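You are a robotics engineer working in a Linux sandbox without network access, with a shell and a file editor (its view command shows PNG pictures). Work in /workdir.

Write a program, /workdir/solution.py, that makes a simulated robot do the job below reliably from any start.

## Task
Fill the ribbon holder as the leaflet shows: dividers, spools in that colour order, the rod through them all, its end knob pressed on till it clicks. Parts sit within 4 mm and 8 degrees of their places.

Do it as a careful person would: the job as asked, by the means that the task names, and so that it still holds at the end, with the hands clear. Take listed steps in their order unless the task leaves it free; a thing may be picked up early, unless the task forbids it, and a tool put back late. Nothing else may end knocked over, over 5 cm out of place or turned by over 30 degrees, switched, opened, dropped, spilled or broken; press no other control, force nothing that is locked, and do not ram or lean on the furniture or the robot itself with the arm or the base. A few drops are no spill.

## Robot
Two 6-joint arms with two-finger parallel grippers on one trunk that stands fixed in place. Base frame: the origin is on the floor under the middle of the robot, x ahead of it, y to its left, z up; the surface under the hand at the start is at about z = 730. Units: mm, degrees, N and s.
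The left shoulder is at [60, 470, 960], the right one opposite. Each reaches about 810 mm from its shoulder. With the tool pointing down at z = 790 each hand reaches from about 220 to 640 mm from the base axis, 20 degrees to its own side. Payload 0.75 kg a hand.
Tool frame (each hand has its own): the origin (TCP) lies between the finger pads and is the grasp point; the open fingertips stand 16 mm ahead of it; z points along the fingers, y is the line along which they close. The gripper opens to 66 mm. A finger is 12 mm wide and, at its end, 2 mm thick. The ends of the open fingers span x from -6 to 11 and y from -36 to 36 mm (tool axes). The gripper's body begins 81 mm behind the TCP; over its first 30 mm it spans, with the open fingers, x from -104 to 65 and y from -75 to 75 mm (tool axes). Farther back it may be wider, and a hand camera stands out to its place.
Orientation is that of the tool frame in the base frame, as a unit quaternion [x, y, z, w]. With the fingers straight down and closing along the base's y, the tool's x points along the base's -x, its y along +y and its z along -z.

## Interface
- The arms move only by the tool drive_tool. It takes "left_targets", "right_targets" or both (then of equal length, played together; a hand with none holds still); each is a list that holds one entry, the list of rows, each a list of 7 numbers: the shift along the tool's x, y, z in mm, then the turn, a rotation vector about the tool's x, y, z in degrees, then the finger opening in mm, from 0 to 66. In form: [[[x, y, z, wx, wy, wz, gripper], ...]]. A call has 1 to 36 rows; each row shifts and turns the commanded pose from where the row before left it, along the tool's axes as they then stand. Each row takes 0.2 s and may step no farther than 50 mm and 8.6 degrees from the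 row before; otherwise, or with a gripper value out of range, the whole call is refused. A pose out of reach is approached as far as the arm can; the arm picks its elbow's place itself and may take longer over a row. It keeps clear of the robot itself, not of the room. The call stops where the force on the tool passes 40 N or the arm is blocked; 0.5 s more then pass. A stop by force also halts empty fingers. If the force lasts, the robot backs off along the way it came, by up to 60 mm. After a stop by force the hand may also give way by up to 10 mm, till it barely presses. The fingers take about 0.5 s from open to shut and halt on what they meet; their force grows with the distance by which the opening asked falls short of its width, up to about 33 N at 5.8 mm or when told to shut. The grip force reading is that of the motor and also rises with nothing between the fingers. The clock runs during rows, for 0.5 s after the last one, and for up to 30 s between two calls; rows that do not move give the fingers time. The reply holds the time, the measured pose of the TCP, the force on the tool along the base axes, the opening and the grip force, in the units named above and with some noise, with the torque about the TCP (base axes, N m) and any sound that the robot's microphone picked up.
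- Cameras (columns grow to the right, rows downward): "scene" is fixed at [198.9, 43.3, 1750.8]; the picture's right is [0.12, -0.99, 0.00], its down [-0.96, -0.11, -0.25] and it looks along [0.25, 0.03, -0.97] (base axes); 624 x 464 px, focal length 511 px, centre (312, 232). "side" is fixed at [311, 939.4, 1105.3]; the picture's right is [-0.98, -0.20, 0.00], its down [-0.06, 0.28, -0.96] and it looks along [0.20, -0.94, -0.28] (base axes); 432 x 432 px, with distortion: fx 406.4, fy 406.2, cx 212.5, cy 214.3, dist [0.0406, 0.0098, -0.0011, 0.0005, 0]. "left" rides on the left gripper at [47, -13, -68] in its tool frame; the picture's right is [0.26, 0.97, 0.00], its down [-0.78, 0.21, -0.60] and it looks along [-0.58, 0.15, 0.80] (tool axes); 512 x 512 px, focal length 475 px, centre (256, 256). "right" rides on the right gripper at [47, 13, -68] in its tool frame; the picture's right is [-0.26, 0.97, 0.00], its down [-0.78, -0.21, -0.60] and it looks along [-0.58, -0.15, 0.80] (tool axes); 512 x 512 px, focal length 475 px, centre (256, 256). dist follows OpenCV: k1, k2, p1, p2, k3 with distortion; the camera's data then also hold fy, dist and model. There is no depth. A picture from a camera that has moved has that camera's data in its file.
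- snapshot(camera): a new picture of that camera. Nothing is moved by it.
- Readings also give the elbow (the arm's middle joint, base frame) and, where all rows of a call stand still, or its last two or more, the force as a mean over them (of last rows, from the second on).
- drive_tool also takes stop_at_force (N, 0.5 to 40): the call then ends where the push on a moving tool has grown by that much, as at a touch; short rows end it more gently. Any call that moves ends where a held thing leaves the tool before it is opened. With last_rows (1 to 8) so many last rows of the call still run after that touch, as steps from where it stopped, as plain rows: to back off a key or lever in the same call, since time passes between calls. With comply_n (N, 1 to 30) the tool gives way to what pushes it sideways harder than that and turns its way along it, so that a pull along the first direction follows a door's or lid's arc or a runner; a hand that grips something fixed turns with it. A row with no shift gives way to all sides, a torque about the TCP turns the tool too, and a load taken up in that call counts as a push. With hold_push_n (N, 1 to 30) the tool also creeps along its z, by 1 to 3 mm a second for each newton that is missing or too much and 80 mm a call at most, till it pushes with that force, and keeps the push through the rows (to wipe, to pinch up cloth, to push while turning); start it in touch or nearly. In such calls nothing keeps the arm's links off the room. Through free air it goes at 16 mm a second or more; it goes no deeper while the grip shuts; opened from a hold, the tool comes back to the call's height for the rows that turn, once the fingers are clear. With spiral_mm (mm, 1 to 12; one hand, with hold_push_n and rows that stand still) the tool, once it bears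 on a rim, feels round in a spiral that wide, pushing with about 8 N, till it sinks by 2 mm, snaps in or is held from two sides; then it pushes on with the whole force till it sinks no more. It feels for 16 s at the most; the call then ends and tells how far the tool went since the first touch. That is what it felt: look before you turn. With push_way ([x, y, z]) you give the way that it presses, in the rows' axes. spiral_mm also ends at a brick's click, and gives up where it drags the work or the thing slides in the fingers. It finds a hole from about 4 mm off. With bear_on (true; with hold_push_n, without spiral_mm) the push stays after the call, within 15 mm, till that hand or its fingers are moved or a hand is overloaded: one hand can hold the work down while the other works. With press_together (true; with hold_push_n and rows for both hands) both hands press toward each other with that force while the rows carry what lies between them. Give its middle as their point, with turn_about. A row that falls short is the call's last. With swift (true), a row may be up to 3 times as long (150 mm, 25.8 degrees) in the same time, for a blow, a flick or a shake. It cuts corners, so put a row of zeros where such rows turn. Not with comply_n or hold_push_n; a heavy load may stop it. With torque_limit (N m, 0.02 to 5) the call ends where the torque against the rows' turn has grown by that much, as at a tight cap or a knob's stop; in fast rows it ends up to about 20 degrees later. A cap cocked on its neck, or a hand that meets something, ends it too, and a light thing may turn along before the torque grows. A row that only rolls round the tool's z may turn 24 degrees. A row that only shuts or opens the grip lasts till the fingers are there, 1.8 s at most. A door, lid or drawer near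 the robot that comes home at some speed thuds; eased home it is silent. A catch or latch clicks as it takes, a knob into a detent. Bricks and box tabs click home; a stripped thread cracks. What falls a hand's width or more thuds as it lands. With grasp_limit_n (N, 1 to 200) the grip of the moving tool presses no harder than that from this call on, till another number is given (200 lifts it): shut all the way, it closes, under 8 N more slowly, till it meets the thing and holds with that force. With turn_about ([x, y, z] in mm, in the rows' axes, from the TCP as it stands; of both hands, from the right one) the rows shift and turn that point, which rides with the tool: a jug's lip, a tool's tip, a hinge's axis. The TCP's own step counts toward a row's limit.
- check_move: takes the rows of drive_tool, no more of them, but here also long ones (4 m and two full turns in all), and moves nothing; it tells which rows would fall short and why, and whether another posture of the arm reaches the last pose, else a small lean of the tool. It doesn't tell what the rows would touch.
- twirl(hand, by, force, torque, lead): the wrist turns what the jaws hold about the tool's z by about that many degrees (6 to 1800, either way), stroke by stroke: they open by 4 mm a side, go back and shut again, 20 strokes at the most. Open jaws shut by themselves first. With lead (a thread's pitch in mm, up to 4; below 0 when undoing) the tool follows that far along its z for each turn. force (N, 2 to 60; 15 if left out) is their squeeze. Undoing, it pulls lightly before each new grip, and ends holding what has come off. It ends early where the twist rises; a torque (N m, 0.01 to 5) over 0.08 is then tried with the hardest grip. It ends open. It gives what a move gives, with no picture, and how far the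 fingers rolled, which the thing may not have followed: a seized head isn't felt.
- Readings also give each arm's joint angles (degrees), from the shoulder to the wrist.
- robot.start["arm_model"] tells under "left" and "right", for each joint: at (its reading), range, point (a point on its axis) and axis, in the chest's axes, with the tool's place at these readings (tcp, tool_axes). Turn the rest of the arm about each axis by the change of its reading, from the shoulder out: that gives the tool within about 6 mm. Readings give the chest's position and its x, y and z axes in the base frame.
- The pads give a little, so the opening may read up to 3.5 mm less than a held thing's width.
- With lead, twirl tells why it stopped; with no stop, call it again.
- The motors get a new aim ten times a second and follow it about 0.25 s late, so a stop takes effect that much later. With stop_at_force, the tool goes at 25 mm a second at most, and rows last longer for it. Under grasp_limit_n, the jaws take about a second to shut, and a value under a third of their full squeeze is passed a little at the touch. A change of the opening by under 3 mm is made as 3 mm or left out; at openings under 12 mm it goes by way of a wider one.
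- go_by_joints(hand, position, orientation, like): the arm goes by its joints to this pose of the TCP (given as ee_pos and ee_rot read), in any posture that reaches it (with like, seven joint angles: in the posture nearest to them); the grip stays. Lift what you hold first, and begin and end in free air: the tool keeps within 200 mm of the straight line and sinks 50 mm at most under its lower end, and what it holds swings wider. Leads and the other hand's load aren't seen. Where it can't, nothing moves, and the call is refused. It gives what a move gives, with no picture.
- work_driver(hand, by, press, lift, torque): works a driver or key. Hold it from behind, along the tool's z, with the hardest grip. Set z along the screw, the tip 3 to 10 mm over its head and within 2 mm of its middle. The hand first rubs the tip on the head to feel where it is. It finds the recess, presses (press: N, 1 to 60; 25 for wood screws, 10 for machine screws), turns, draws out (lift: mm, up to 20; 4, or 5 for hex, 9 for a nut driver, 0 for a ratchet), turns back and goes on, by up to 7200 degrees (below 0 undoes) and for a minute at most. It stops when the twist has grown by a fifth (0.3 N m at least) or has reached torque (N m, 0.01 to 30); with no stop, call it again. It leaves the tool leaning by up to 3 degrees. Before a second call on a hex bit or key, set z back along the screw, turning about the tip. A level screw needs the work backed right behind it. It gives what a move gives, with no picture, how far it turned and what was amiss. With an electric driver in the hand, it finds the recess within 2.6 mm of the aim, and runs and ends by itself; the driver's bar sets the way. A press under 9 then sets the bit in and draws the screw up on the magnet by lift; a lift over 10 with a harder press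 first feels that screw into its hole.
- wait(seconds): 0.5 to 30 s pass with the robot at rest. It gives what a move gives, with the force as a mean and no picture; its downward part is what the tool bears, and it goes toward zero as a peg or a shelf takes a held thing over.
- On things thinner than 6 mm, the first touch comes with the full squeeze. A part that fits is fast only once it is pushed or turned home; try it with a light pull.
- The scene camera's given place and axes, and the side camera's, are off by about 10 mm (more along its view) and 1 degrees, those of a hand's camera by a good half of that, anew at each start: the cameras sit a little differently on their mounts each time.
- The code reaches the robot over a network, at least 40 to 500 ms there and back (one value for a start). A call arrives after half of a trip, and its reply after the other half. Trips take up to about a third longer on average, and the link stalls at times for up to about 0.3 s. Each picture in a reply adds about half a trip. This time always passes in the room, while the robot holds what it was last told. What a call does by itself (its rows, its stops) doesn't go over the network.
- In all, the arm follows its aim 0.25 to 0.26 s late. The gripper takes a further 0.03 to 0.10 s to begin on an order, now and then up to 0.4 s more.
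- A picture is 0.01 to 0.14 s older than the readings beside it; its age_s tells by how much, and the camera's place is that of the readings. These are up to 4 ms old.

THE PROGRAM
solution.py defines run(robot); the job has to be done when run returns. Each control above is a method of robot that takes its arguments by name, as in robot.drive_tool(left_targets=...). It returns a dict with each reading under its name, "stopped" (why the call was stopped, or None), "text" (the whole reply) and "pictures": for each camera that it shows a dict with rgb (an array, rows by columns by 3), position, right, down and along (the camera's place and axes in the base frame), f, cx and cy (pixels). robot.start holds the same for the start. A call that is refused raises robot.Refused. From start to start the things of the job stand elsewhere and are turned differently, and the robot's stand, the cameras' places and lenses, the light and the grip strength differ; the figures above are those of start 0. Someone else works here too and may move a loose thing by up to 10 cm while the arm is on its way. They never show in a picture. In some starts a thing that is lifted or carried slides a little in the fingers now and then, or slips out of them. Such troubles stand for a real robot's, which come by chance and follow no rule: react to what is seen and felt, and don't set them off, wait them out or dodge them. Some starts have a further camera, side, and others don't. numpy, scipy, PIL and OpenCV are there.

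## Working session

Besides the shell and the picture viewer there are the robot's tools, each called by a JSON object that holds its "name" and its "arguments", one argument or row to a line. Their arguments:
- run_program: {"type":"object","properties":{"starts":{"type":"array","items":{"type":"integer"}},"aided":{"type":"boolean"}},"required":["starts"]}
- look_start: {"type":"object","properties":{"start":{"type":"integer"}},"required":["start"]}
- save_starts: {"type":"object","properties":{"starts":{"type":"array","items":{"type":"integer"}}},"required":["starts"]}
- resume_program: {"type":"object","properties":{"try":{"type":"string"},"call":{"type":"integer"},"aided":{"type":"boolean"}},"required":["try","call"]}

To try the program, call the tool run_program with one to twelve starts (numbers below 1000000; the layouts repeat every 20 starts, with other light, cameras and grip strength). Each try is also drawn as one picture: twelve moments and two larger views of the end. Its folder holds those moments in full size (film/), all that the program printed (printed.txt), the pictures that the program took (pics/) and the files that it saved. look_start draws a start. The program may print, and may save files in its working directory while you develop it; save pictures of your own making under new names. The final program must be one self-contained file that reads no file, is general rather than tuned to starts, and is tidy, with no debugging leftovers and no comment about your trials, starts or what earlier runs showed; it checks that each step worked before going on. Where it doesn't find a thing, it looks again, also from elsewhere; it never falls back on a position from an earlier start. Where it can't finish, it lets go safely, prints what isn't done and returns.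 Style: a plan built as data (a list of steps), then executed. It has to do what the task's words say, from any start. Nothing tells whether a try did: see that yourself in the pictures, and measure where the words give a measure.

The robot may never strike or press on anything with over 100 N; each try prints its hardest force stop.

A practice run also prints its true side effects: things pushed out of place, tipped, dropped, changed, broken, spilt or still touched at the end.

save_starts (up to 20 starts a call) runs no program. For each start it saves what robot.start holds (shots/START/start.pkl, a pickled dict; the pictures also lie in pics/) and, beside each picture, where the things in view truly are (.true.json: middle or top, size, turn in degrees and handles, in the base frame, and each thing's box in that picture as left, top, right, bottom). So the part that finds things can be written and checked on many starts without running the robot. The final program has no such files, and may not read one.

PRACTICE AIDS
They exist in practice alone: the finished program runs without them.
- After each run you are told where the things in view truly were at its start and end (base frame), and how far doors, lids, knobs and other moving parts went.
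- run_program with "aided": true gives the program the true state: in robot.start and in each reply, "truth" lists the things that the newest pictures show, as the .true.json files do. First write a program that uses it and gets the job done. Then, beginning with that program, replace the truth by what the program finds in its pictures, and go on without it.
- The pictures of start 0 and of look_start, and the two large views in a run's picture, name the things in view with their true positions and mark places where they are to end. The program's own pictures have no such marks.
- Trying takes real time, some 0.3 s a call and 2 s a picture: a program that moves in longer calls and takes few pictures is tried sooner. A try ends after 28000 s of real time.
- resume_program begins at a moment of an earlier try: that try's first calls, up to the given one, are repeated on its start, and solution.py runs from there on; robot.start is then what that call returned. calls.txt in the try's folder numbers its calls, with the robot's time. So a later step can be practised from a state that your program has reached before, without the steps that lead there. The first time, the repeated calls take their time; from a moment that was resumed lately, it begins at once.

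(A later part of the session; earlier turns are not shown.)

```bash
cd /workdir; cat src/4_bench.py
```

```text
# ------------------------------------------------------------------ the bench

BOARD_HEIGHT, BOARD_THICKNESS = 739, 9
WOOD = np.array([210, 175, 125.0])
# Hue, its leeway, and the ranges of saturation and brightness, once the board is balanced to WOOD.
COLOURS = {
    "red": (355, 11, 0.45, 1, 0.25, 1), "orange": (19, 6, 0.6, 1, 0.52, 1), "yellow": (46, 6, 0.58, 1, 0.45, 1),
    "green": (92, 20, 0.3, 1, 0.2, 1), "purple": (272, 25, 0.22, 1, 0.18, 1), "teal": (187, 18, 0.22, 1, 0.2, 1),
    "brown": (22, 10, 0.3, 0.75, 0.1, 0.45), "black": (0, 180, 0, 0.25, 0, 0.33),
}
# The poses in which each kind of part can rest on the board's origin, the usual one first.
RESTS = {
    DIVIDER: [np.eye(4), shift(0, 20, 2) @ turn(x=90)],
    SPOOL: [shift(z=SPOOL_RADIUS), shift(z=SPOOL_HALF) @ turn(x=90)],
    ROD: [shift(0, 73, 11) @ turn(x=2.8)],
    KNOB: [np.eye(4), shift(-9, 0, KNOB_RADIUS) @ turn(y=90), shift(z=KNOB_HEIGHT) @ turn(y=180)],
}
LEVEL_DOUBT, LEANING_DOUBT = np.r_[1.5, 1.5, 0, 0, 0, 2], np.r_[1.5, 1.5, 1.5, 2, 2, 2]


class Part(Thing):
    """A loose thing. Its pose is None while its place is not known."""

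    def __init__(self, name, shape, colour, doubt=LEVEL_DOUBT):
        super().__init__(name, shape, None, doubt)
        self.colour, self.last_pose = colour, None
        self.mark = np.array([0, 9.0, 0]) if shape is ROD else shape.middle  # the middle of what is coloured

    def lose(self):
        self.pose, self.last_pose, self.rides_on = None, self.pose, None


def find_mat(picture):
    """The pose, in the base frame, of the dark mat that frames the holder."""
    step, margin = 4, 35
    spots = np.stack(np.meshgrid(np.arange(0, 900, step), np.arange(-700, 700, step), BOARD_HEIGHT,
                                 indexing="ij"), -1)[:, :, 0]
    top = cv2.remap(cv2.GaussianBlur(np.log(picture.light[..., 0] + 400), (0, 0), 1),
                    np.float32(picture.project(spots)), None, cv2.INTER_LINEAR, borderMode=cv2.BORDER_REPLICATE)
    patch = spots[:2 * margin + 1, :2 * margin + 1] - spots[margin, margin]
    found = []
    for angle in range(-90, 90, 4):
        x, y, _ = np.moveaxis(abs(carry(turn(z=-angle), patch)), -1, 0)
        dark = (x < MAT_X) & (y < MAT_Y) & ((x > 40) | (y > HOLDER_END + 4))
        likeness = cv2.matchTemplate(top, np.float32(~dark), cv2.TM_CCOEFF_NORMED)
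        row, column = np.unravel_index(likeness.argmax(), likeness.shape)
        found.append((likeness[row, column], shift(*spots[row + margin, column + margin]) @ turn(z=angle)))
    return max(found, key=lambda entry: entry[0])[1]


def off_board(points):
    """How far points lie outside the board's outline."""
    return np.maximum(abs(points[..., 0] - np.mean(BOARD_X)) - np.ptp(BOARD_X) / 2, abs(points[..., 1]) - BOARD_Y[1])


def blobs(picture, colour, height, beyond=0):
    """Patches of a colour on the board or so far beyond it, the largest first, each as points at this height."""
    pixels = np.stack(np.meshgrid(*map(np.arange, picture.size)), -1)
    spots = picture.on_level(pixels, height)
    outside, clear = off_board(spots), picture.covered == 0
    board = picture.rgb[(outside < 0) & clear]
    if len(board) < 2000:
        return []
    wood = np.median(board[board[:, 0] >= np.percentile(board[:, 0], 30)], axis=0)
    hue, saturation, value = cv2.split(cv2.cvtColor(np.float32(picture.rgb * WOOD / wood / 255), cv2.COLOR_RGB2HSV))
    centre, leeway, pale, rich, dark, bright = COLOURS[colour]
    mask = (abs((hue - centre + 180) % 360 - 180) <= leeway) & (saturation >= pale) & (saturation <= rich)
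    mask &= (value >= dark) & (np.minimum(value, 1) <= bright) & clear & (outside < beyond)
    count, labels = cv2.connectedComponents(cv2.dilate(np.uint8(mask), np.ones((3, 3), np.uint8)))
    area = (norm(spots - picture.camera[:3, 3], axis=-1) / picture.focal[0]) ** 2 * mask
    sizes = np.bincount(labels.ravel(), area.ravel(), count)
    return [spots[(labels == k) & mask] for k in np.argsort(-sizes) if sizes[k] > 40]


def identify(part, picture, point, screens):
    """How a part lies near a point: the best of fits that start from its rests and from tilted poses."""
    patches = [patch.mean(0) for patch in blobs(picture, part.colour, point[2], 150)]
    pixel = picture.project(next((patch for patch in patches if norm(patch - point) < 40), point))
    floor = -BOARD_THICKNESS * (off_board(point) > 0)
    step = 15 if part.shape is ROD else 30
    rests = RESTS[part.shape]
    tilts = {ROD: (0,), KNOB: (), SPOOL: (35, 65), DIVIDER: (30, 60)}[part.shape]
    level = [(rest, floor, (4, 4, 0, 0, 0, step / 2)) for rest in rests]
    raised = [(turn(x=tilt) @ rest, 10, (5, 5, 7, 12, 12, step / 2))
              for tilt, rest in [*((0, rest) for rest in rests), *((tilt, rests[0]) for tilt in tilts)]]
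    guesses = [Thing(part.name, part.shape, part.last_pose, 3 * LEANING_DOUBT)] if part.last_pose is not None else []
    for (rest, height, doubt), angle in itertools.product(level + raised, range(0, 360, step)):
        pose = turn(z=angle) @ rest
        mark = carry(pose, part.mark)
        place = picture.on_level(pixel, mark[2] + height)
        guesses.append(Thing(part.name, part.shape, shift(*place - mark) @ pose, doubt, shift(*place)))
    camera = picture.camera

    def refit(guess):
        return Fit(picture, camera, [guess], screens=screens).things[0]

    def merit(thing):
        return thing.seen * (thing.support - 0.5) * (0.85 if thing.doubt[2] else 1)

    best = sorted(map(refit, guesses), key=merit)[-8:]
    return max((refit(thing.copy(doubt=LEANING_DOUBT if thing.doubt[2] else LEVEL_DOUBT)) for thing in best), key=merit)


class Bench:
    """Both arms, and what is known about the things on the board."""

    def __init__(self, robot):
        self.robot = robot
        self.left, self.right = self.arms = Arm(robot, "left"), Arm(robot, "right")
        self.board = Thing("board", BOARD, np.eye(4))
        self.holder = Thing("holder", HOLDER, shift(z=MAT_TOP), (1, 1, 0, 0, 0, 0.7))
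        self.dividers = [Part(f"divider {k + 1}", DIVIDER, "brown", (1, 0.7, 0, 0, 0, 1)) for k in range(4)]
        self.spools = {colour: Part(f"{colour} spool", SPOOL, colour)
                       for colour in ("red", "orange", "yellow", "green", "purple")}
        self.rod = Part("rod", ROD, "black", (0.7, 2, 0.3, 0.2, 0, 0.5))
        self.knob = Part("knob", KNOB, "teal")
        self.parts = [*self.dividers, *self.spools.values(), self.rod, self.knob]
        self.overhead = None
        self.slants = itertools.cycle((0, 50, -50))

    def loose(self):
        """The parts that are neither in the holder nor in a hand."""
        return [part for part in self.parts if not part.rides_on and all(arm.held is not part for arm in self.arms)]

    def lying(self):
        """The things whose place is known and that no hand holds."""
        held = [arm.held for arm in self.arms]
        return [self.board, self.holder] + [part for part in self.parts if part.pose is not None and part not in held]

    def park(self, arm):
        """Take a hand to its own side, out of the other's way and out of the scene camera's view."""
        rest = arm.base @ shift(270, 500 if arm is self.left else -500, BOARD_HEIGHT + 240) @ DOWN
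        if norm(rest[:3, 3] - arm.tool[:3, 3]) > 50:
            arm.travel(rest, ease=False)
            arm.settle()
        if not arm.held:
            arm.opening = 66

    def make_way(self, arm):
        self.park(self.right if arm is self.left else self.left)

    # With the scene camera.

    def scene_picture(self):
        for arm in self.arms:
            self.park(arm)
        picture = Picture(self.robot.snapshot(camera="scene")["pictures"]["scene"])
        if self.overhead is not None:
            picture.camera = self.overhead
        return picture

    def find_board(self):
        picture = self.scene_picture()
        mat = find_mat(picture)
        things = [self.board, self.holder.copy(doubt=(4, 4, 0, 0, 0, 4))]
        fit = max((Fit(picture, inv(mat @ turn(z=angle)) @ picture.given, things,
                       np.diag([5, 5, 15, 1, 1, 2.5]), np.zeros(3)) for angle in (0, 180)), key=lambda f: f.matches)
        if fit.support < 0.6:
            raise Trouble("the work board was not found")
        picture.camera = self.overhead = fit.camera
        self.holder.pose = fit.things[1].pose
        pixels = picture.project([(0, 0, 0), (0, 300, 0), (0, -300, 0)])
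        picture.camera = picture.given
        middle, left, right = picture.on_level(pixels, BOARD_HEIGHT)
        for arm in self.arms:
            arm.base = inv(shift(*middle) @ turn(z=np.degrees(np.arctan2(*(left - right)[:2] * [-1, 1]))))
        picture.camera = self.overhead
        for divider, y in zip(self.dividers, RACK_SLOTS):
            divider.pose = shift(RACK_X, y)
        self.rod.pose = shift(STAND_X, STAND_Y + 75, STAND_HEIGHT)
        for part, height in [*((spool, 40) for spool in self.spools.values()), (self.knob, 14)]:
            for patch in blobs(picture, part.colour, height)[:1]:
                part.pose = shift(*patch.mean(0)[:2]) @ RESTS[part.shape][0]
        fit = Fit(picture, self.overhead, [thing.copy(doubt=thing.doubt * [3, 3, 0, 0, 0, 1]) for thing in self.lying()])
        for thing, fitted in zip(self.lying(), fit.things):
            thing.pose = fitted.pose

    def find_holder(self, picture):
        """Follow the holder, and what is in it, if it has been moved."""
        things = [self.holder] + [part for part in self.lying() if part.rides_on]
        screens = [thing for thing in self.lying() if thing not in things]

        def fit_from(x, y, doubt):
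            guesses = [thing.copy(shift(x, y) @ thing.pose, doubt if thing is self.holder else np.zeros(6))
                       for thing in things]
            return Fit(picture, self.overhead, guesses, screens=screens)

        fit = fit_from(0, 0, (3, 3, 0, 0, 0, 2))
        if fit.things[0].support < 0.75:
            fit = max([fit] + [fit_from(x, y, (18, 18, 0, 0, 0, 12)) for x, y in
                               itertools.product(range(-90, 91, 45), repeat=2)], key=lambda f: f.things[0].support)
        say('find_holder', P(fit.things[0].pose), fit.things[0].support)  #dev
        if fit.things[0].support < 0.55:
            raise Trouble("the holder was not found")
        if norm(twist(fit.things[0].pose, self.holder.pose)) > 3:
            for thing, fitted in zip(things, fit.things):
                thing.pose = fitted.pose

    def survey(self):
        """Look from above whether the holder and the loose parts are where they were, and search for the rest."""
        picture = self.scene_picture()
        self.find_holder(picture)
        for part in self.loose():
            if part.pose is not None:
                mark = carry(part.pose, part.mark)
                if not any(norm(patch - mark, axis=1).min() < 20 for patch in blobs(picture, part.colour, mark[2], 150)):
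                    part.lose()
        for part in self.loose():
            if part.pose is None:
                self.locate(part, picture)

    def cover_parts(self, picture):
        for part in self.lying()[2:]:
            picture.cover(carry(part.pose, part.shape.corners))

    def sightings(self, part, scene):
        """Where a part may be: at patches of its colour, where it was last, or at patches that the hands then see."""
        def patches(picture):
            self.cover_parts(picture)
            return [patch.mean(0) for patch in blobs(picture, part.colour, 15)[:2] + blobs(picture, part.colour, 15, 150)[:3]]

        yield from patches(scene)
        if part.last_pose is not None:
            yield np.r_[carry(part.last_pose, part.mark)[:2], 15]
        for y, x in itertools.product((-260, -90, 90, 260), (-140, 40)):
            point = np.array([x, y, 0.0])
            picture = self.view(self.nearest(point), point, 280)
            yield from patches(picture)[:2] if picture else ()

    def locate(self, part, scene):
        """Look with a hand camera at each place where a part may be, till it is made out."""
        tried = []
        for point in self.sightings(part, scene):
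            if any(norm(point - earlier) < 25 for earlier in tried):
                continue
            tried.append(point)
            for _ in range(2):
                picture = self.view(self.nearest(point), point, 230 if part.shape is ROD else 160, next(self.slants))
                if picture is None:
                    continue
                self.cover_parts(picture)
                found = identify(part, picture, point, self.lying())
                say('LOCATE', part.name, point, P(found.pose), found.seen, '%.2f' % found.support, found.doubt[2])  #dev
                if found.seen > 25 and found.support > 0.7:
                    part.pose, part.doubt = found.pose, found.doubt
                    return

    # With the hand cameras.

    def vantage(self, arm, point, distance, slant=0):
        """A pose within reach from which the hand camera looks at a point, or None."""
        bearing = np.degrees(np.arctan2(*(point - arm.shoulder)[1::-1]))
        for extra, lean in itertools.product((0, 40, 80, 130), (0, 10, 20)):
            pose = turn(z=bearing * 0.6 + slant) @ turn(y=-lean) @ DOWN
            camera = pose @ arm.mount
            pose = shift(*(point - camera[:3, 3] - (distance + extra) * camera[:3, 2])) @ pose
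            if pose[2, 3] > HOLDER_TOP + 25 and arm.comfort(pose) > USABLE_ELBOW:
                return pose
        return None

    def nearest(self, point):
        """The hand that is best placed to look at a point."""
        return min(self.arms, key=lambda arm: norm(point - arm.shoulder) + 300 * bool(arm.held))

    def view(self, arm, point, distance, slant=0):
        """Go and look at a point; returns the picture, or None if the hand cannot get there."""
        pose = self.vantage(arm, point, distance, slant)
        if pose is None:
            return None
        self.make_way(arm)
        arm.travel(pose)
        return self.look(arm)

    def look(self, arm, focus=None, doubt=None):
        """Take a picture with a hand camera and bring the arm and all things in view up to date."""
        picture = arm.picture()
        picture.cover_fingers(arm.mount, arm.gap)
        if arm.held:
            self.look_at_held(arm, picture)
            picture.cover(carry(arm.hold, arm.held.shape.corners))
        things = self.lying()
        guesses = [thing.copy(doubt=doubt if thing is focus else None) for thing in things]
        fit = arm.fit(picture, guesses)
        holder = fit.things[1]
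        if fit.support < 0.6 or holder.seen > 30 and holder.support < 0.7:
            guesses[1].doubt = 4 * guesses[1].doubt
            wider = arm.fit(picture, guesses, 2.5 if fit.support < 0.6 else 1)
            fit = wider if wider.support > fit.support + 0.03 else fit
        trusted = fit.support > 0.55 and fit.matches > 25
        if trusted:
            arm.learn(fit)
        self.adopt(things, fit, trusted)
        picture.camera = arm.tool @ arm.mount
        return picture

    def adopt(self, things, fit, trusted):
        """Take over the fitted poses of the things that were seen well."""
        holder = self.holder.pose
        for thing, fitted in zip(things, fit.things):
            thing.seen, thing.support = fitted.seen, fitted.support * trusted
            if thing.seen > 15 and thing.support > 0.5:
                thing.pose = fitted.pose
            elif thing.rides_on:
                thing.pose = self.holder.pose @ inv(holder) @ thing.pose

    def look_at_held(self, arm, picture):
        """Find the held part between the fingertips, where it can rock and slide a little or, in a slip, a lot."""
        part = arm.held
        steady, slipped = (
            Fit(picture, arm.mount, [Thing(part.name, part.shape, arm.grasped, play, shift(z=13))]).things[0]
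            for play in ((0.6, 0.3, 0.6, 2, 1.5, 0.7), (4, 0.4, 4, 3, 8, 1.5)))
        if slipped.support > max(steady.support + 0.12, 0.6) and slipped.seen > 0.6 * steady.seen:
            steady, arm.grasped = slipped, slipped.pose
        part.seen, part.support = steady.seen, steady.support
        if steady.support > 0.6:
            arm.hold = steady.pose

    def confirm(self, arm, thing, doubt=None):
        """Look, and make sure that this thing is where it is thought to be."""
        self.look(arm, thing, doubt)
        if thing.seen < 15 or thing.support < 0.5:
            if thing is not self.holder:
                thing.lose()
            raise Trouble(f"the {thing.name} is not where it was expected")
```

```bash
cd /workdir; cat src/5_handling.py
```

```text
# ------------------------------------------------------------------ handling

class Grip:
    """A pose of the tool in a part's frame, and the part's width between the fingers."""

    def __init__(self, tool, width):
        self.tool, self.width = tool, width


def pinch(point, width, lean, beyond):
    """The grip that closes along a pose's y axis, leans from its z axis and ends so far beyond its origin."""
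    return Grip(point @ turn(y=-lean) @ DOWN @ shift(z=beyond - FINGER_END), width)


def skim(lean):
    """How far beyond a flat divider's middle the fingers may end, at this lean from the vertical."""
    return (1.7 - 5.05 * np.sin(np.radians(abs(lean)))) / np.cos(np.radians(lean))


LEANS = (10, 15, 20, 25, 30, 35)
TIPPING = (50, -45, 45, 55, -40, -50, 60, 70, -70, 80, -80, 90)
# The grips with which parts are fitted, then those that serve only to move them or stand them up; the best first.
FITTING = {
    DIVIDER: [pinch(shift(-13, 0, 21), 4, lean, 0) for lean in LEANS],
    SPOOL: [pinch(shift(z=SPOOL_RADIUS - 9), 18, lean, 0) for lean in LEANS],
    ROD: [pinch(shift(y=11) @ turn(z=-90), 22, lean, 8) for lean in (25, 30, 35)],
    KNOB: [pinch(shift(z=10.5), 22, -35, 6.5)],
}
MOVING = {
    DIVIDER: [*FITTING[DIVIDER], *(pinch(shift(z=26), 4, lean, 0) for lean in (0, -15, -30, 45)),
              *(pinch(shift(z=20.4) @ turn(x=90), 41, lean, skim(lean)) for lean in (0, 15, -15)),
              *(pinch(shift(z=17) @ turn(z=90), 62, lean, skim(90 - abs(lean))) for lean in TIPPING)],
    SPOOL: [*FITTING[SPOOL], *(pinch(turn(z=90), 53, lean, 5) for lean in (*TIPPING, 20, 0))],
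    ROD: [*FITTING[ROD], *(pinch(shift(y=y) @ turn(z=spin), 9, 0, 5) for y in (-50, -90, -15) for spin in (90, -90))],
    KNOB: [pinch(shift(z=9.5), 22, lean, 5.5) for lean in (*LEANS, 0, *range(-10, -181, -10), *range(40, 180, 10))],
}
# The turns that leave a part looking the same.
LIKENESSES = {
    DIVIDER: [turn(z=flip) for flip in (0, 180)],
    SPOOL: [turn(y=spin) @ turn(z=flip) for spin in range(0, 360, 15) for flip in (0, 180)],
    ROD: [turn(y=spin) for spin in range(0, 360, 20)],
    KNOB: [turn(z=spin) for spin in range(0, 360, 20)],
}

Hold = namedtuple("Hold", "arm grip pose opening ease merit")
NO_HOLD = Hold(None, None, None, 0, 0, -np.inf)


def retreat(tool):
    """The steepest way up that stays between the fingers."""
    return unit((0, 0, 1) - tool[2, 1] * tool[:3, 1])


def leg(one, other, arms, grips, elbow):
    """The best pair of holds, with one hand and grip, at two places; None if there is none."""
    for grip in grips:
        pairs = [(one(arm, grip), other(arm, grip)) for arm in arms
                 if one(arm, grip).ease > elbow and other(arm, grip).ease > elbow]
        if pairs:
            return max(pairs, key=lambda pair: pair[0].merit + pair[1].merit)
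    return None


class Handler(Bench):
    """Takes parts from where they lie to where they are needed."""

    def free(self, points, margins, but):
        """Whether these points keep clear of what stands on the board."""
        return not any(thing.shape.meets(carry(inv(thing.pose), points), margins)
                       for thing in self.lying() if thing is not but)

    def room(self, part, tool, width):
        """The opening with which the hand fits round a part, at this pose and on its way there; 0 if none."""
        if tool[2, 2] > -0.45 or abs(tool[2, 1]) > 0.8:
            return 0
        for play, margin in ((28, 2), (12, 1.5), (6, 0.5)):
            opening = min(width + play, 66)
            hand = hand_points(opening)
            points, margins = carry(tool, hand), 0.07 * (FINGER_END - hand[:, 2])
            above = points[:, 2] + BOARD_THICKNESS * (off_board(points) > margins) > margins - 0.5
            if above.all() and all(self.free(points + back * retreat(tool), margin + margins, part) for back in (0, 20)):
                return opening
        return 0

    def place(self, part, pose):
        """A function that gives the best hold, for a hand and a grip, on a part that lies at this pose."""
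        @functools.cache
        def best_hold(arm, grip):
            holds = [NO_HOLD]
            for likeness in LIKENESSES[part.shape]:
                tool = pose @ likeness @ grip.tool
                opening = self.room(part, tool, grip.width)
                ease = min(arm.comfort(tool), 70 if opening >= grip.width + 12 else EASY_ELBOW) if opening else 0
                if ease > USABLE_ELBOW:
                    merit = ease + opening - 0.2 * norm(twist(tool, DOWN)[3:]) + 40 * -tool[2, 2] - 40 * abs(tool[2, 1])
                    holds.append(Hold(arm, grip, pose @ likeness, opening, ease, merit))
            return max(holds, key=lambda hold: hold.merit)
        return best_hold

    def spots(self, part):
        """Free places on the board where a part can rest, those that lie best for both hands first."""
        middle = carry(self.left.base, (300, 0, 0))[1]
        corners = part.shape.corners
        bulk = np.array(list(itertools.product(*(np.linspace(low, high, int((high - low) / 12) + 2)
                                                 for low, high in zip(corners.min(0), corners.max(0))))))
        choices = itertools.product((-178, -110, -40, 95), range(-300, 301, 25), range(-180, 180, 30),
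                                    range(len(RESTS[part.shape])))
        for x, y, angle, rest in sorted(choices, key=lambda c: c[0] + abs(c[1] - middle) + 1.5 * abs(c[2]) + 150 * c[3]):
            pose = shift(x, y) @ turn(z=angle) @ RESTS[part.shape][rest]
            points = carry(pose, bulk)
            beside_mat = (abs(points[:, :2]) > (MAT_X + 3, MAT_Y + 3)).any(1)
            if beside_mat.all() and off_board(points).max() < -5 and self.free(points, np.full(len(bulk), 12), part):
                yield self.place(part, pose)

    def route(self, part, goal, arms):
        """The first leg of a part's way to its goal: the hold to take, and that at a spot if the leg falls short."""
        @functools.cache
        def end(arm, grip):
            ease = min(arm.comfort(goal @ grip.tool), 70)
            return Hold(arm, grip, goal, 0, ease, ease)

        def last_leg(place, elbow):
            return leg(end, place, arms, FITTING[part.shape], elbow)

        def relay(one, other, elbow=USABLE_ELBOW):
            return leg(one, other, self.arms, MOVING[part.shape], elbow)

        start = self.place(part, part.pose)
        direct = last_leg(start, EASY_ELBOW) or last_leg(start, USABLE_ELBOW)
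        if direct:
            return direct[1], None
        spots = list(itertools.islice(self.spots(part), 200))
        for first, last, count in ((EASY_ELBOW, EASY_ELBOW, 20), (EASY_ELBOW, USABLE_ELBOW, 20),
                                   (USABLE_ELBOW, USABLE_ELBOW, len(spots))):
            for spot in spots[:count]:
                if relay(start, spot, first) and last_leg(spot, last):
                    return relay(start, spot, first)
        lasts = list(itertools.islice((spot for spot in spots if last_leg(spot, USABLE_ELBOW)), 12))
        for elbow, spot in itertools.product((EASY_ELBOW, USABLE_ELBOW), spots):
            if relay(start, spot, elbow) and any(relay(spot, last, elbow) for last in lasts):
                return relay(start, spot, elbow)
        raise Trouble(f"the {part.name} lies so that no hand can bring it to its place")

    def fetch(self, part, goal, arms):
        """Get a part into one of these hands, ready to be fitted, handing it over by way of the board if need be."""
        if part.pose is None:
            raise Trouble(f"the {part.name} was not found")
        for _ in range(5):
            hold, spot = self.route(part, goal, arms)
            say('route', part.name, hold.arm.side, 'width', hold.grip.width, 'open', hold.opening, 'ease %.0f' % hold.ease, 'tool', twist(hold.pose @ hold.grip.tool, DOWN), 'grip', twist(hold.grip.tool, DOWN), 'spot', None if spot is None else (P(spot.pose), round(spot.ease)))  #dev
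            self.pick(part, hold)
            if spot is None:
                return hold.arm
            self.set_down(spot)
        raise Trouble(f"the {part.name} did not get within reach")

    def pick(self, part, hold):
        arm = hold.arm
        self.make_way(arm)
        self.grasp(part, hold, 40 * retreat(hold.pose @ hold.grip.tool))
        part.rides_on = None
        arm.move((shift(*20 * retreat(arm.tool)) @ arm.tool, 7), (shift(*60 * retreat(arm.tool)) @ arm.tool, FAST), ease=False)

    def grasp(self, part, hold, approach):
        """Close a hand on a part, coming from this offset and looking on the way."""
        arm, grip, part.pose = hold.arm, hold.grip, hold.pose
        arm.opening = hold.opening
        arm.travel(shift(*approach) @ part.pose @ grip.tool)
        self.confirm(arm, part, 2 * part.doubt)
        for share in (0.3, 0) if hold.opening < grip.width + 20 else (0,):
            for _ in range(4):
                target = shift(*share * approach) @ part.pose @ grip.tool
                arm.move((target, 12 if hold.opening >= grip.width + 20 else 4), free=False)
                self.confirm(arm, part)
                miss = twist(inv(shift(*share * approach) @ part.pose @ grip.tool) @ arm.tool, np.eye(4))
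                say('  miss', miss)  #dev
                if (abs(miss[:3]) < (2, 1.2, 2)).all():
                    break
        if norm(miss[:3]) > 5:
            part.lose()
            raise Trouble(f"the fingers did not get round the {part.name}")
        tool = arm.tool  #dev
        arm.grip(0)
        say('  gap', arm.gap, arm.reply[arm.side + '_grip_force'], twist(inv(tool) @ arm.tool, np.eye(4)))  #dev
        if not arm.pinches(grip.width):
            part.lose()
            arm.grip(hold.opening)
            raise Trouble(f"the {part.name} was not gripped")
        slide = twist(inv(arm.tool) @ part.pose @ grip.tool, np.eye(4)) * [1, 0, 1, 0, 1, 0]
        arm.held, arm.width = part, grip.width
        arm.hold = arm.grasped = nudge(np.eye(4), slide) @ inv(grip.tool)

    def lower(self, arm, pose, depth):
        """Let the held part down to so far below a pose, in steps that cannot press hard; returns the height left."""
        height = (arm.tool @ arm.hold - pose)[2, 3]
        while height > -depth + 1:
            target = max(height - 4.5, -depth) if height < 8 else 2
            arm.move((shift(z=target) @ pose @ inv(arm.hold), 4), free=False)
            before, height = height, (arm.tool @ arm.hold - pose)[2, 3]
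            say('  lower %.1f' % target, twist(arm.tool @ arm.hold, pose), arm.force)  #dev
            if before - height < 0.5 * (before - target):
                break
        return height

    def release(self, arm, opening):
        part, arm.held = arm.held, None
        part.pose = arm.tool @ arm.hold
        arm.grip(opening)
        away = unit(retreat(arm.tool) - arm.tool[:3, 2])
        arm.move((shift(*22 * away) @ arm.tool, 7), (shift(*40 * away) @ arm.tool, FAST), ease=False)

    def set_down(self, spot):
        arm, part = spot.arm, spot.arm.held
        arm.travel(shift(z=10) @ spot.pose @ inv(arm.hold))
        self.look(arm)
        self.lower(arm, spot.pose, 6)
        self.release(arm, spot.opening)
        part.pose, part.doubt = nudge(spot.pose, twist(part.pose, spot.pose) * [1, 1, 0, 0, 0, 1]), LEVEL_DOUBT
        before = part.pose  #dev
        self.confirm(arm, part, 2 * part.doubt)
        say('  stands', twist(part.pose, before))  #dev

    def empty_hands(self):
        """Set down what the hands hold, on any spots that they reach."""
        for arm in (arm for arm in self.arms if arm.held):
            grip = Grip(inv(arm.hold), arm.width)
            spot = next((spot(arm, grip) for spot in self.spots(arm.held) if spot(arm, grip).ease), None)
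            if spot is None:
                raise Trouble(f"there is no room to put the {arm.held.name} down")
            self.make_way(arm)
            self.set_down(spot)
```

```bash
cd /workdir; cat src/6_job.py
```

```text
# ------------------------------------------------------------------ the job

HEAD_SEAT = shift(0, HOLDER_END, HOLE_HEIGHT)


def spiral(radius, count):
    """Aims that spread evenly from the middle of a disc outwards."""
    return ((r * np.cos(a), r * np.sin(a)) for r, a in zip(np.linspace(0, radius, count), np.arange(count) * 2.4 + 1.57))


class Job(Handler):
    """The steps of the job. Seats are poses in the holder's frame."""

    def get_ready(self):
        for arm in self.arms:
            arm.calibrate(Picture(self.robot.start["pictures"][arm.side]))
            arm.settle()
        self.find_board()
        for arm, point in ((self.left, (-30, 0, 0)), (self.right, (-50, -200, 0))):
            self.view(arm, np.array(point, float), 280)

    def recover(self):
        """After trouble, find out anew where everything is, and empty the hands."""
        if self.overhead is not None:
            self.survey()
        self.empty_hands()

    def offset(self, arm, seat):
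        """How the held part lies from a seat."""
        return twist(inv(self.holder.pose @ seat) @ arm.tool @ arm.hold, np.eye(4))

    def watch(self, arm):
        """Look, and make sure that the holder, as far as it shows, is where it is thought to be."""
        self.look(arm)
        if self.holder.seen > 30 and self.holder.support < 0.5:
            raise Trouble("the holder is not where it was expected")

    def sits(self, part, seat):
        """Whether a divider or a spool, as last seen, is in its seat."""
        if part.pose is None:
            return False
        off = inv(self.holder.pose @ seat) @ part.pose
        square = abs(off[1, 1]) > 0.99 and (part.shape is SPOOL or off[2, 2] > 0.99)
        return square and norm(off[:3, 3]) < (7 if part.shape is SPOOL else 3.5)

    def check_seated(self, arm, part, seat):
        part.pose, part.rides_on = self.holder.pose @ seat, self.holder.name
        part.doubt = np.r_[0.5, 0.3, 0.3, 0.3, 0.3, 0.3] if part.shape is DIVIDER else np.r_[1.5, 1.5, 0.3, 0.3, 0, 1.5]
        arm.opening = 66
        view = self.vantage(arm, part.pose[:3, 3] + (0, 0, 10), 150)
        if view is not None:
            arm.move((view, FAST))
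        self.confirm(arm, part, (0.7, 0.4, 2, 0.5, 2, 0.5) if part.shape is DIVIDER else (2, 2, 2, 0.5, 0, 2))
        say('SEATED', part.name, P(inv(self.holder.pose @ seat) @ part.pose), 'holder', P(self.holder.pose))  #dev
        if not self.sits(part, seat):
            part.rides_on = None
            raise Trouble(f"the {part.name} does not sit in its place")

    def slot_divider(self, number):
        divider = self.dividers[number]
        seat, mouth = shift(0, GROOVES[number], HOLDER_FLOOR), shift(0, GROOVES[number], HOLDER_SIDE)
        if self.sits(divider, seat):
            divider.rides_on = self.holder.name
            return
        arm = self.fetch(divider, self.holder.pose @ seat, self.arms)

        def over(x, y, z):
            return self.holder.pose @ mouth @ shift(x, y, z) @ inv(arm.hold)

        arm.travel(over(0, 0, 9))
        trim = np.zeros(2)
        for aim in ((0, 0), (0, 0), (-1, 0), (1, 0), (-0.5, 0.6), (-0.5, -0.6), (-1.8, 0), (1.8, 0)):
            self.watch(arm)
            say('  over', self.offset(arm, mouth), 'hold', twist(arm.hold, arm.grasped))  #dev
            arm.move((over(*aim - trim, 4), 6), (over(*aim - trim, -3.5), 3), free=False)
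            landed = self.offset(arm, mouth)
            say('  PECK', aim, landed, arm.force)  #dev
            if landed[2] < -1 and self.lower(arm, self.holder.pose @ mouth @ shift(*landed[:2], -6), 1) < 1.5:
                break
            trim += 0.4 * (landed[:2] - aim)
            arm.move((shift(z=7 - self.offset(arm, mouth)[2]) @ arm.tool, 5))
        else:
            raise Trouble(f"the {divider.name} did not enter its grooves")
        self.lower(arm, self.holder.pose @ seat @ shift(*self.offset(arm, seat)[:2]), 1)
        self.release(arm, 16)
        self.check_seated(arm, divider, seat)

    def lay_spool(self, colour, bay):
        spool, seat = self.spools[colour], shift(0, BAYS[bay], HOLDER_FLOOR + SPOOL_RADIUS)
        if self.sits(spool, seat):
            spool.rides_on = self.holder.name
            return
        arm = self.fetch(spool, self.holder.pose @ seat, self.arms)

        def over(height):
            return self.holder.pose @ seat @ shift(z=height) @ inv(arm.hold)

        def sinks_to(height):
            self.watch(arm)
            say('  over', self.offset(arm, seat), 'hold', twist(arm.hold, arm.grasped))  #dev
            arm.move((over(height + 12), 5), (over(height), 5), free=False)
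            return self.offset(arm, seat)[2] < height + 4

        arm.travel(over(54))
        for _ in range(3):
            if sinks_to(36) and sinks_to(8):
                break
            arm.move((shift(z=54 - self.offset(arm, seat)[2]) @ arm.tool, 8))
        else:
            raise Trouble(f"the {spool.name} did not enter its bay")
        self.watch(arm)
        tips = carry(seat @ inv(arm.hold), [finger_corner(0, 1, 0, near, 0) for near in (0, 1)])
        rim = HOLDER_TOP if bay in (0, len(BAYS) - 1) else HOLDER_FLOOR + DIVIDER_HEIGHT
        self.lower(arm, self.holder.pose @ seat @ shift(z=max(rim + 1 - tips[:, 2].min(), 0)), 0)
        self.release(arm, arm.width + 5)
        self.check_seated(arm, spool, seat)

    def take_head(self):
        """Take the rod by its head with the left hand, where it sticks in the holder."""
        pose = self.rod.pose
        upright = max((pose @ likeness for likeness in LIKENESSES[ROD]), key=lambda pose: pose[2, 2])
        grip = max(FITTING[ROD], key=lambda grip: min(self.left.comfort(upright @ grip.tool), EASY_ELBOW))
        self.grasp(self.rod, Hold(self.left, grip, upright, 50, 0, 0), upright[:3, :3] @ (0, 20, 25))

    def rod_along(self, out, aim=(0, 0)):
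        """The left tool's pose with the rod so far from home, and its tip off the axis by the aim."""
        inside = ROD_TIP - out
        sway = (shift(aim[0], 0, aim[1]) if inside < 30 else
                turn(x=-np.degrees(aim[1] / inside), z=np.degrees(aim[0] / inside)))
        return self.holder.pose @ HEAD_SEAT @ sway @ shift(y=out) @ inv(self.left.hold)

    def thread_rod(self):
        arm, rod = self.left, self.rod
        if rod.pose is not None and self.in_holder(carry(rod.pose, (0, 25 - ROD_TIP, 0)), carry(rod.pose, (0, -ROD_TIP, 0))):
            self.make_way(arm)
            self.take_head()
        else:
            self.fetch(rod, self.holder.pose @ HEAD_SEAT, [arm])
            arm.travel(shift(z=15) @ self.rod_along(ROD_TIP + 20))
            self.watch(arm)
            arm.move((self.rod_along(ROD_TIP + 8), 6))
        try:
            self.feed_rod()
        except Trouble:
            if arm.held:
                arm.move((self.rod_along(self.offset(arm, HEAD_SEAT)[1] + 5), 4), (self.rod_along(ROD_TIP + 20), 8), free=False)
            raise
        self.release(arm, arm.width + 14)
        rod.pose, rod.doubt = self.holder.pose @ HEAD_SEAT, np.r_[0.5, 1.5, 0.5, 0.3, 0, 0.3]
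        self.confirm(arm, rod, 2 * rod.doubt)
        say('SEATED rod', P(inv(self.holder.pose @ HEAD_SEAT) @ rod.pose))  #dev
        if norm((inv(self.holder.pose @ HEAD_SEAT) @ rod.pose)[:3, 3]) > 5:
            raise Trouble("the rod is not home")
        rod.rides_on = self.holder.name

    def in_holder(self, *points):
        """Whether any of these points lies in the bore that runs through the holder and the spools."""
        x, y, z = carry(inv(self.holder.pose @ HEAD_SEAT), points).T
        return ((np.hypot(x, z) < 9) & (y < 2) & (y > -ROD_TIP)).any()

    def feed_rod(self):
        """Push the held rod home in short steps; where it catches, feel round for the next hole."""
        arm, aims = self.left, spiral(4, 24)
        self.watch(arm)
        aim, out, stood = next(aims), self.offset(arm, HEAD_SEAT)[1], self.holder.pose
        while out > 1:
            before, target = out, max(out - 9, -1)
            arm.move((self.rod_along(target, aim), 4), free=False)
            self.watch(arm)
            out = self.offset(arm, HEAD_SEAT)[1]
            say('  FEED %.1f' % target, np.array(aim), self.offset(arm, HEAD_SEAT), 'tip', carry(inv(self.holder.pose @ HEAD_SEAT) @ arm.tool @ arm.hold, [(0, -ROD_TIP, 0)])[0], arm.force, 'holder', P(self.holder.pose)[[0, 1, 5]], 'hold', twist(arm.hold, arm.grasped))  #dev
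            if before - out < 0.5 * (before - target):
                if out < 3.5:
                    return
                aim = next(aims, None)
                if aim is None or norm((self.holder.pose - stood)[:3, 3]) > 12:
                    raise Trouble("the rod does not go through")
                arm.move((self.rod_along(out + 4, aim), 4), free=False)
                out = self.offset(arm, HEAD_SEAT)[1]

    def knob_seat(self):
        """The knob's seat, spun about the rod so that the right hand reaches it best."""
        seats = [shift(0, -HOLDER_END, HOLE_HEIGHT) @ turn(x=90) @ turn(z=90 + spin) for spin in (0, 10, 20, 30)]
        return max(seats, key=lambda seat: min(self.right.comfort(self.holder.pose @ seat @ FITTING[KNOB][0].tool), 70))

    def knob_along(self, seat, out, aim=(0, 0)):
        """The right tool's pose with the knob so far from its seat, and off the axis by the aim."""
        return self.holder.pose @ shift(aim[0], -out, aim[1]) @ seat @ inv(self.right.hold)

    def fit_knob(self):
        left, right, knob, seat = self.left, self.right, self.knob, self.knob_seat()
        self.fetch(knob, self.holder.pose @ seat, [right])
        right.travel(shift(z=25) @ self.knob_along(seat, 50))
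        self.watch(right)
        right.move((self.knob_along(seat, 30), 8))
        self.take_head()
        checkpoint(self, 'both')  #dev
        try:
            self.start_knob(seat)
            checkpoint(self, 'touch')  #dev
            self.press()
        except Trouble:
            if right.held:
                right.move((self.knob_along(seat, 30), 3), free=False)
            raise
        finally:
            if left.held:
                self.release(left, left.width + 14)
        self.release(right, right.width + 14)
        knob.pose, knob.rides_on = self.holder.pose @ seat, self.holder.name
        self.look(right, knob, (1, 2, 1, 1, 0, 1))
        say('SEATED knob', P(inv(self.holder.pose @ seat) @ knob.pose), knob.seen, knob.support, 'holder', P(self.holder.pose))  #dev

    def start_knob(self, seat):
        """Slip the knob over the rod's tip, while the left hand keeps the rod home."""
        left, right = self.arms

        def span():
            return (left.tool - right.tool)[:3, 3] @ self.holder.pose[:3, 1]

        for aim in spiral(3, 12):
            left.move((self.rod_along(-1), 3), free=False)
            for out in (21, 16):
                self.watch(right)
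                right.move((self.knob_along(seat, out, aim), 3), free=False)
            self.watch(right)
            out = self.offset(right, seat)[2] - span()
            say('  before', self.offset(right, seat), 'rod', self.offset(left, HEAD_SEAT))  #dev
            right.move((self.knob_along(seat, 2, aim), 2), free=False)
            left.take(right.reply)
            say('  KNOB', np.array(aim), 'out %.1f' % (out + span()), self.offset(right, seat), 'rod', self.offset(left, HEAD_SEAT), right.force)  #dev
            if out + span() < 8:
                return
        raise Trouble("the knob does not go onto the rod")

    def press(self):
        """Press the hands toward each other along the rod, ever harder, till the knob clicks."""
        axis = self.holder.pose[:3, 1]
        anchors = aims = [arm.tool for arm in self.arms]
        for force in range(9, 37, 3):
            heard = self.push(aims, force * axis)
            clicked = "snap" in heard or "click" in heard
            drifts = [twist(arm.tool, anchor) for arm, anchor in zip(self.arms, anchors)]
            say('  PRESS', force, heard, *drifts, 'closed %.1f' % ((drifts[1] - drifts[0])[:3] @ axis), self.left.force, self.right.force)  #dev
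            if clicked:
                break
            aims = [nudge(aim, -0.8 * (drift - np.r_[axis * (drift[:3] @ axis), 0, 0, 0]))
                    for aim, drift in zip(aims, drifts)]
        self.push([shift(*axis * (drift[:3] @ axis)) @ anchor for anchor, drift in zip(anchors, drifts)], axis)
        say('  eased', *[twist(arm.tool, anchor) for arm, anchor in zip(self.arms, anchors)])  #dev
        if not clicked:
            raise Trouble("the knob did not click")

    def push(self, poses, force):
        """Let the right hand press with this force and the left against it; returns what was heard."""
        rows = {}
        for arm, pose, way in zip(self.arms, poses, (-1, 1)):
            commands = np.linspace(arm.command, arm.pressing(pose, way * force), 5)[1:]
            rows[arm.side + "_targets"] = [arm.rows(commands)]
        reply = self.robot.drive_tool(**rows)
        for arm in self.arms:
            arm.take(reply)
            if reply["stopped"]:
                arm.settle()
        return str(reply.get("heard", ""))

    def stand_clear(self):
        self.empty_hands()
        for arm in self.arms:
            self.park(arm)


Step = namedtuple("Step", "text action arguments")
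COLOUR_ORDER = ("red", "orange", "yellow", "green", "purple")  # from left to right, as on the leaflet
PLAN = [
    Step("find the board and the parts", Job.get_ready, ()),
    *(Step(f"slot divider {number + 1} into its grooves", Job.slot_divider, (number,)) for number in range(len(GROOVES))),
    *(Step(f"lay the {colour} spool in its bay", Job.lay_spool, (colour, bay)) for bay, colour in enumerate(COLOUR_ORDER)),
    Step("push the rod through from the left", Job.thread_rod, ()),
    Step("press the knob on till it clicks", Job.fit_knob, ()),
    Step("take the hands clear", Job.stand_clear, ()),
]
ATTEMPTS = 6


def carry_out(job, step):
    """Try a step, taking stock anew after each failure; tells whether it worked."""
    for attempt in range(ATTEMPTS):
        try:
            if attempt:
                job.recover()
            step.action(job, *step.arguments)
            checkpoint(job, step.action.__name__ + ''.join(map(str, step.arguments[:1])))  #dev
            return True
        except (Trouble, job.robot.Refused) as trouble:
            print(f"Trying to {step.text}: {trouble}.")
            say('TROUBLE', step.text, trouble)  #dev
    return False


def run(robot):
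    job = Job(robot)
    for number, step in enumerate(PLAN):
        if not carry_out(job, step):
            carry_out(job, PLAN[-1])
            print("Not done: " + "; ".join(step.text for step in PLAN[number:-1]) + ".")
            return
    print("The ribbon holder is filled.")
```

```bash
cd /workdir; cat dev/hooks.py dev/full.py dev/e13.py dev/b.sh dev/v.py dev/dbg.py; ls runs | tail -30
```

```text
# ---------------- dev hooks
import pickle, time, os
np.set_printoptions(suppress=True, linewidth=200, precision=1)
DEV = dict(n=0, calls=0, log=[], truth=None, t=0)
def say(*a):
    with open('dev.txt', 'a') as f: print('[c%d t%.0f]' % (DEV['calls'], DEV['t']), *a, file=f)
class Rec:
    def __init__(s, robot): s.r = robot; s.start = DEV['start'] = robot.start; s.Refused = robot.Refused
    def __getattr__(s, name):
        if name.startswith('__') or name == 'r': raise AttributeError(name)
        f = getattr(s.r, name)
        def call(**kw):
            r = f(**kw); DEV['calls'] += 1; DEV['t'] = r.get('clock', DEV['t'])
            if name == 'snapshot': DEV['shot'] = r['pictures'][kw['camera']]
            if r.get('truth'): DEV['truth'] = r['truth']
            extra = [l for l in r['text'].split('\n') if not l.startswith(('left', 'right', 'chest', 'clock', 'stops so far'))]
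            if name != 'snapshot' and (extra or r['stopped']): say('  TEXT', r['stopped'], extra)
            return r
        return call
    def __getstate__(s): return {}
def overlay(fits, label):
    p = fits[-1].picture; keep = p.camera
    im = (255 * (p.rgb[:, :, ::-1] / 255) ** .75).astype(np.uint8).copy()
    for fit in fits:
        p.camera = fit.camera
        if len(fit.points) >= 8:
            px = p.project(fit.points); off, w = p.find_edges(px, fit.normals, 3)
            for q, a, o in zip(px, w, off):
                cv2.circle(im, tuple((q * 16).astype(int)), 14, (255, 0, 0) if a < .2 else (0, 255, 0) if abs(o) < 1 else (0, 0, 255), -1, cv2.LINE_AA, 4)
    p.camera = keep
    if im.shape[0] == im.shape[1]: im = im[::-1, ::-1].copy()
    cv2.putText(im, label, (3, 18), 0, .65, (0, 255, 255), 2)
    cv2.imwrite('v%03d.jpg' % DEV['calls'], im, [1, 88])
_fit_init = Fit.__init__
FITS = []
def _fit(self, *a, **k): _fit_init(self, *a, **k); FITS.append(self)
Fit.__init__ = _fit
_look = Bench.look
def look(self, arm, *a, **k):
    FITS.clear(); T0 = arm.tool; h0 = arm.hold; e0 = arm.errors.copy()
    try: return _look(self, arm, *a, **k)
    finally:
        if FITS:
            f = FITS[-1]; f = ([x for x in FITS if x.things[1:] and x.things[1].seen == self.holder.seen and x.things[1].support == self.holder.support] or [f])[-1]; held = [x for x in FITS[:-1] if len(x.things) == 1]; held = [x for x in held if x.things[0].pose is arm.hold] or held[:1]
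            say('  look', arm.side[0], 'n%d sup%.2f' % (len(f.points), f.support), 'dtool', twist(arm.tool, T0),
                ' '.join('%s:%d/%.2f' % (t.name.replace('divider ', 'd').replace(' spool', ''), t.seen, t.support) for t in f.things if t.seen > 10),
                ('HELD %d/%.2f %s' % (held[0].things[0].seen, held[0].things[0].support, twist(arm.hold, h0))) if held and arm.held else '')
            overlay(held + [f], '%d %s' % (DEV['calls'], arm.side))
            if DEV.get('keep'): pickle.dump(dict(shot=DEV['shot'], side=arm.side, mount=arm.mount, gap=arm.gap, fits=[dict(camera=x.camera, things=[(t.name, t.pose, t.seen, t.support) for t in x.things]) for x in held + [f]]), open('k%03d.pkl' % DEV['calls'], 'wb'))
Bench.look = look
def P(pose): return twist(pose, np.eye(4))
def things_of(b): return [b.holder] + b.parts
def checkpoint(bench, name):
    say('CHECKPOINT', name)
    th = things_of(bench)
    arms = [{k: (th.index(v) if k == 'held' and v is not None else v) for k, v in a.__dict__.items() if k not in ('robot', 'chain')} for a in bench.arms]
    plain = lambda d: {k: v for k, v in d.items() if isinstance(v, (np.ndarray, int, float, str, tuple, bool, type(None))) and not (isinstance(v, tuple) and v and isinstance(v[0], Arm))}
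    pickle.dump(dict(start=DEV['start'], arms=arms, things=[plain(t.__dict__) for t in th], bench=plain(bench.__dict__), calls=DEV['calls']), open('cp_%s.pkl' % name, 'wb'))
def restore(robot, path):
    d = pickle.load(open(path, 'rb')); robot.start = DEV['start'] = d['start']; DEV['calls'] = d['calls']
    bench = Job(robot); th = things_of(bench)
    for a, x in zip(bench.arms, d['arms']):
        a.__dict__.update(x); a.held = None if x['held'] is None else th[x['held']]
    for t, x in zip(th, d['things']): t.__dict__.update(x)
    bench.__dict__.update(d['bench']); bench.holder.pose[2, 3] = MAT_TOP
    return bench

def resume(robot, paths):
    """Pick the checkpoint whose joints match the present readings."""
    now = robot.start
    for path in paths:
        d = pickle.load(open('/workdir/runs/' + path, 'rb'))
        if all(abs(np.array(a['reply'][a['side'] + '_ee_pos']) - now[a['side'] + '_ee_pos']).max() < 3 for a in d['arms']):
            job = restore(robot, '/workdir/runs/' + path); DEV['t'] = now['clock']; say('RESUMED', path)
            for arm in job.arms: arm.take(now)
            return job
    raise SystemExit('no checkpoint')

_drive = Arm.drive
def drive(self, commands, **o):
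    r = _drive(self, commands, **o)
    with open('joints.txt', 'a') as f: print(DEV['calls'], int(self.side == 'left'), *np.r_[self.command, self.joints, self.force, self.reply[self.side + '_torque'], self.chain.forward(self.joints)[1].ravel()].round(4), file=f)
    return r
Arm.drive = drive

_follow = Arm.follow
def follow(self, path, free=True):
    q0 = self.joints
    try: return _follow(self, path, free)
    finally:
        if path is not None:
            ways = np.zeros(6)
            for a, b in zip(path, path[1:]): ways = np.clip(ways + (b - a) / 0.08, -1, 1)
            with open('moves.txt', 'a') as f: print(DEV['calls'], int(self.side == 'left'), int(free), int(bool(self.held)), len(path), *np.r_[q0, path[-1], ways, self.command, self.joints, self.chain.forward(self.joints)[1].ravel()].round(4), file=f)
Arm.follow = follow

import traceback
_run = run
def run(robot):
    try: _run(Rec(robot))
    except Exception: say(traceback.format_exc()); print('CRASH', traceback.format_exc()[-300:])

def run(robot):
    robot = Rec(robot)
    job = resume(robot, ['021_start12/cp_both.pkl', '021_start10/cp_both.pkl', '021_start0/cp_both.pkl']); DEV['keep'] = 1
    R = job.right; seat = job.knob_seat(); rng = np.random.default_rng(0)
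    def show(tag, target):
        raw = np.array(R.reply['right_joint angles'])[Chain.REAL]
        say(tag, 'miss', twist(R.tool, target), 'c-q', (100 * (R.command - R.joints)).round(), 'raw-q', (100 * (raw - R.joints)).round())
    job.look(R)
    for k in range(10):
        target = job.knob_along(seat, (40, 30, 25, 20)[k % 4], rng.normal(0, 1, 2))
        R.move((target, 3), free=False); show('move', target)
        R.take(robot.wait(seconds=0.5)); show('wait', target)
        R.drive([R.command] * 2); show('again', target)
        R.take(robot.go_by_joints(hand='right', position=R.aim[:3, 3].tolist(), like=np.insert(R.command, 2, 0).tolist(), orientation=Rotation.from_matrix(R.aim[:3, :3]).as_quat().tolist())); show('joints', target)
#!/bin/bash
# b.sh experiment.py : dev build
cd /workdir; cat src/[1-9]_*.py dev/hooks.py "$@" > solution.py; python3 -m py_compile solution.py; date
import sys,glob,cv2,numpy as np,re
# v.py run cols scale [first last | list]
sys.path.insert(0,'/workdir/dev');from dbg import sheet
fs=sorted(glob.glob('/workdir/runs/'+sys.argv[1]+'/v*.jpg'),key=lambda f:int(re.findall(r'v(\d+)',f)[-1]));n=[int(re.findall(r'v(\d+)',f)[-1]) for f in fs]
sel=[]
for a in sys.argv[4:] or ['0-9999']:
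    lo,hi=(a.split('-')*2)[:2];sel+=[f for f,k in zip(fs,n) if int(lo)<=k<=int(hi)]
sheet([cv2.imread(f) for f in sel],int(sys.argv[2]),sc=float(sys.argv[3]))
import sys,os,glob,pickle,json,time
import numpy as np
def lib(*parts):
    g={'__name__':'lib'}
    for f in sorted(glob.glob('/workdir/src/*.py')):
        if not parts or os.path.basename(f)[0] in parts: exec(compile(open(f).read(),f,'exec'),g)
    return g
import cv2
np.set_printoptions(suppress=True,linewidth=200,precision=2)
def show(fit,up=True,sc=1,label=''):
    p=fit.picture;p.camera=fit.camera
    im=cv2.resize((255*(p.rgb[:,:,::-1]/255)**.75).astype(np.uint8),None,fx=sc,fy=sc,interpolation=cv2.INTER_CUBIC)
    if len(fit.points):
        px=p.project(fit.points);off,w=p.find_edges(px,fit.normals,3)
        for q,a,o in zip(px,w,off):
            cv2.circle(im,tuple(((q+.5)*sc*16-8).astype(int)),14,(255,0,0) if a<.2 else (0,255,0) if abs(o)<1 else (0,0,255),-1,cv2.LINE_AA,4)
    im=im[::-1,::-1].copy() if up else im
    cv2.putText(im,label,(3,14),0,.5,(0,255,255),1);return im
def sheet(ims,cols=3,out='/workdir/tmp/a.png',sc=1):
    H=max(i.shape[0] for i in ims);W=max(i.shape[1] for i in ims)
    ims=[cv2.copyMakeBorder(i,0,H-i.shape[0],0,W-i.shape[1],0) for i in ims]
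    cols=min(cols,len(ims))
    while len(ims)%cols: ims.append(np.zeros_like(ims[0]))
    cv2.imwrite(out,cv2.resize(np.vstack([np.hstack(ims[i:i+cols]) for i in range(0,len(ims),cols)]),None,fx=sc,fy=sc,interpolation=cv2.INTER_AREA))
COL=[(255,0,0),(0,140,255),(0,170,0),(0,0,255),(200,0,200),(60,60,60),(200,200,0),(0,200,200)]
def plot(ys,title='',x=None,W=700,H=330,names=None,lim=None,lines=True):
    ys=np.array(ys,float);ys=ys[:,None] if ys.ndim==1 else ys
    x=np.arange(len(ys)) if x is None else np.array(x,float)
    im=np.full((H,W,3),255,np.uint8);lo,hi=lim or (np.nanmin(ys),np.nanmax(ys));hi+=1e-6
    X=lambda v:int(45+(W-55)*(v-x.min())/(np.ptp(x)+1e-9));Y=lambda v:int(H-18-(H-42)*(v-lo)/(hi-lo))
    st=[s for s in(.01,.02,.05,.1,.2,.5,1,2,5,10,20,50,100,1000) if (hi-lo)/s<10][0]
    for v in np.arange(np.ceil(lo/st)*st,hi,st): cv2.line(im,(45,Y(v)),(W,Y(v)),(215,215,215));cv2.putText(im,'%.2f'%v,(0,Y(v)+4),0,.4,(0,0,0))
    for v in np.linspace(x.min(),x.max(),6): cv2.putText(im,'%.1f'%v,(X(v)-15,H-3),0,.4,(0,0,0))
    for j in range(ys.shape[1]):
        p=[(X(a),Y(b)) for a,b in zip(x,ys[:,j]) if np.isfinite(b)]
        if lines: cv2.polylines(im,[np.array(p)],False,COL[j%8],1,cv2.LINE_AA)
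        for q in p: cv2.circle(im,q,2,COL[j%8],-1)
        cv2.putText(im,(names or [str(k+1) for k in range(9)])[j],(W-330+45*j,14),0,.5,COL[j%8],2)
    cv2.putText(im,title,(50,14),0,.5,(0,0,0),1);return im
012_start12
013_start0
013_start12
013_start23
013_start30
014_start0
014_start12
014_start24
014_start26
015_start0
015_start10
015_start3
015_start4
016_start3
017_start3
018_start3
019_start3
020_start0
020_start1
020_start10
020_start12
020_start14
020_start16
020_start5
020_start6
021_start0
021_start10
021_start12
021_start5
022_start10
```

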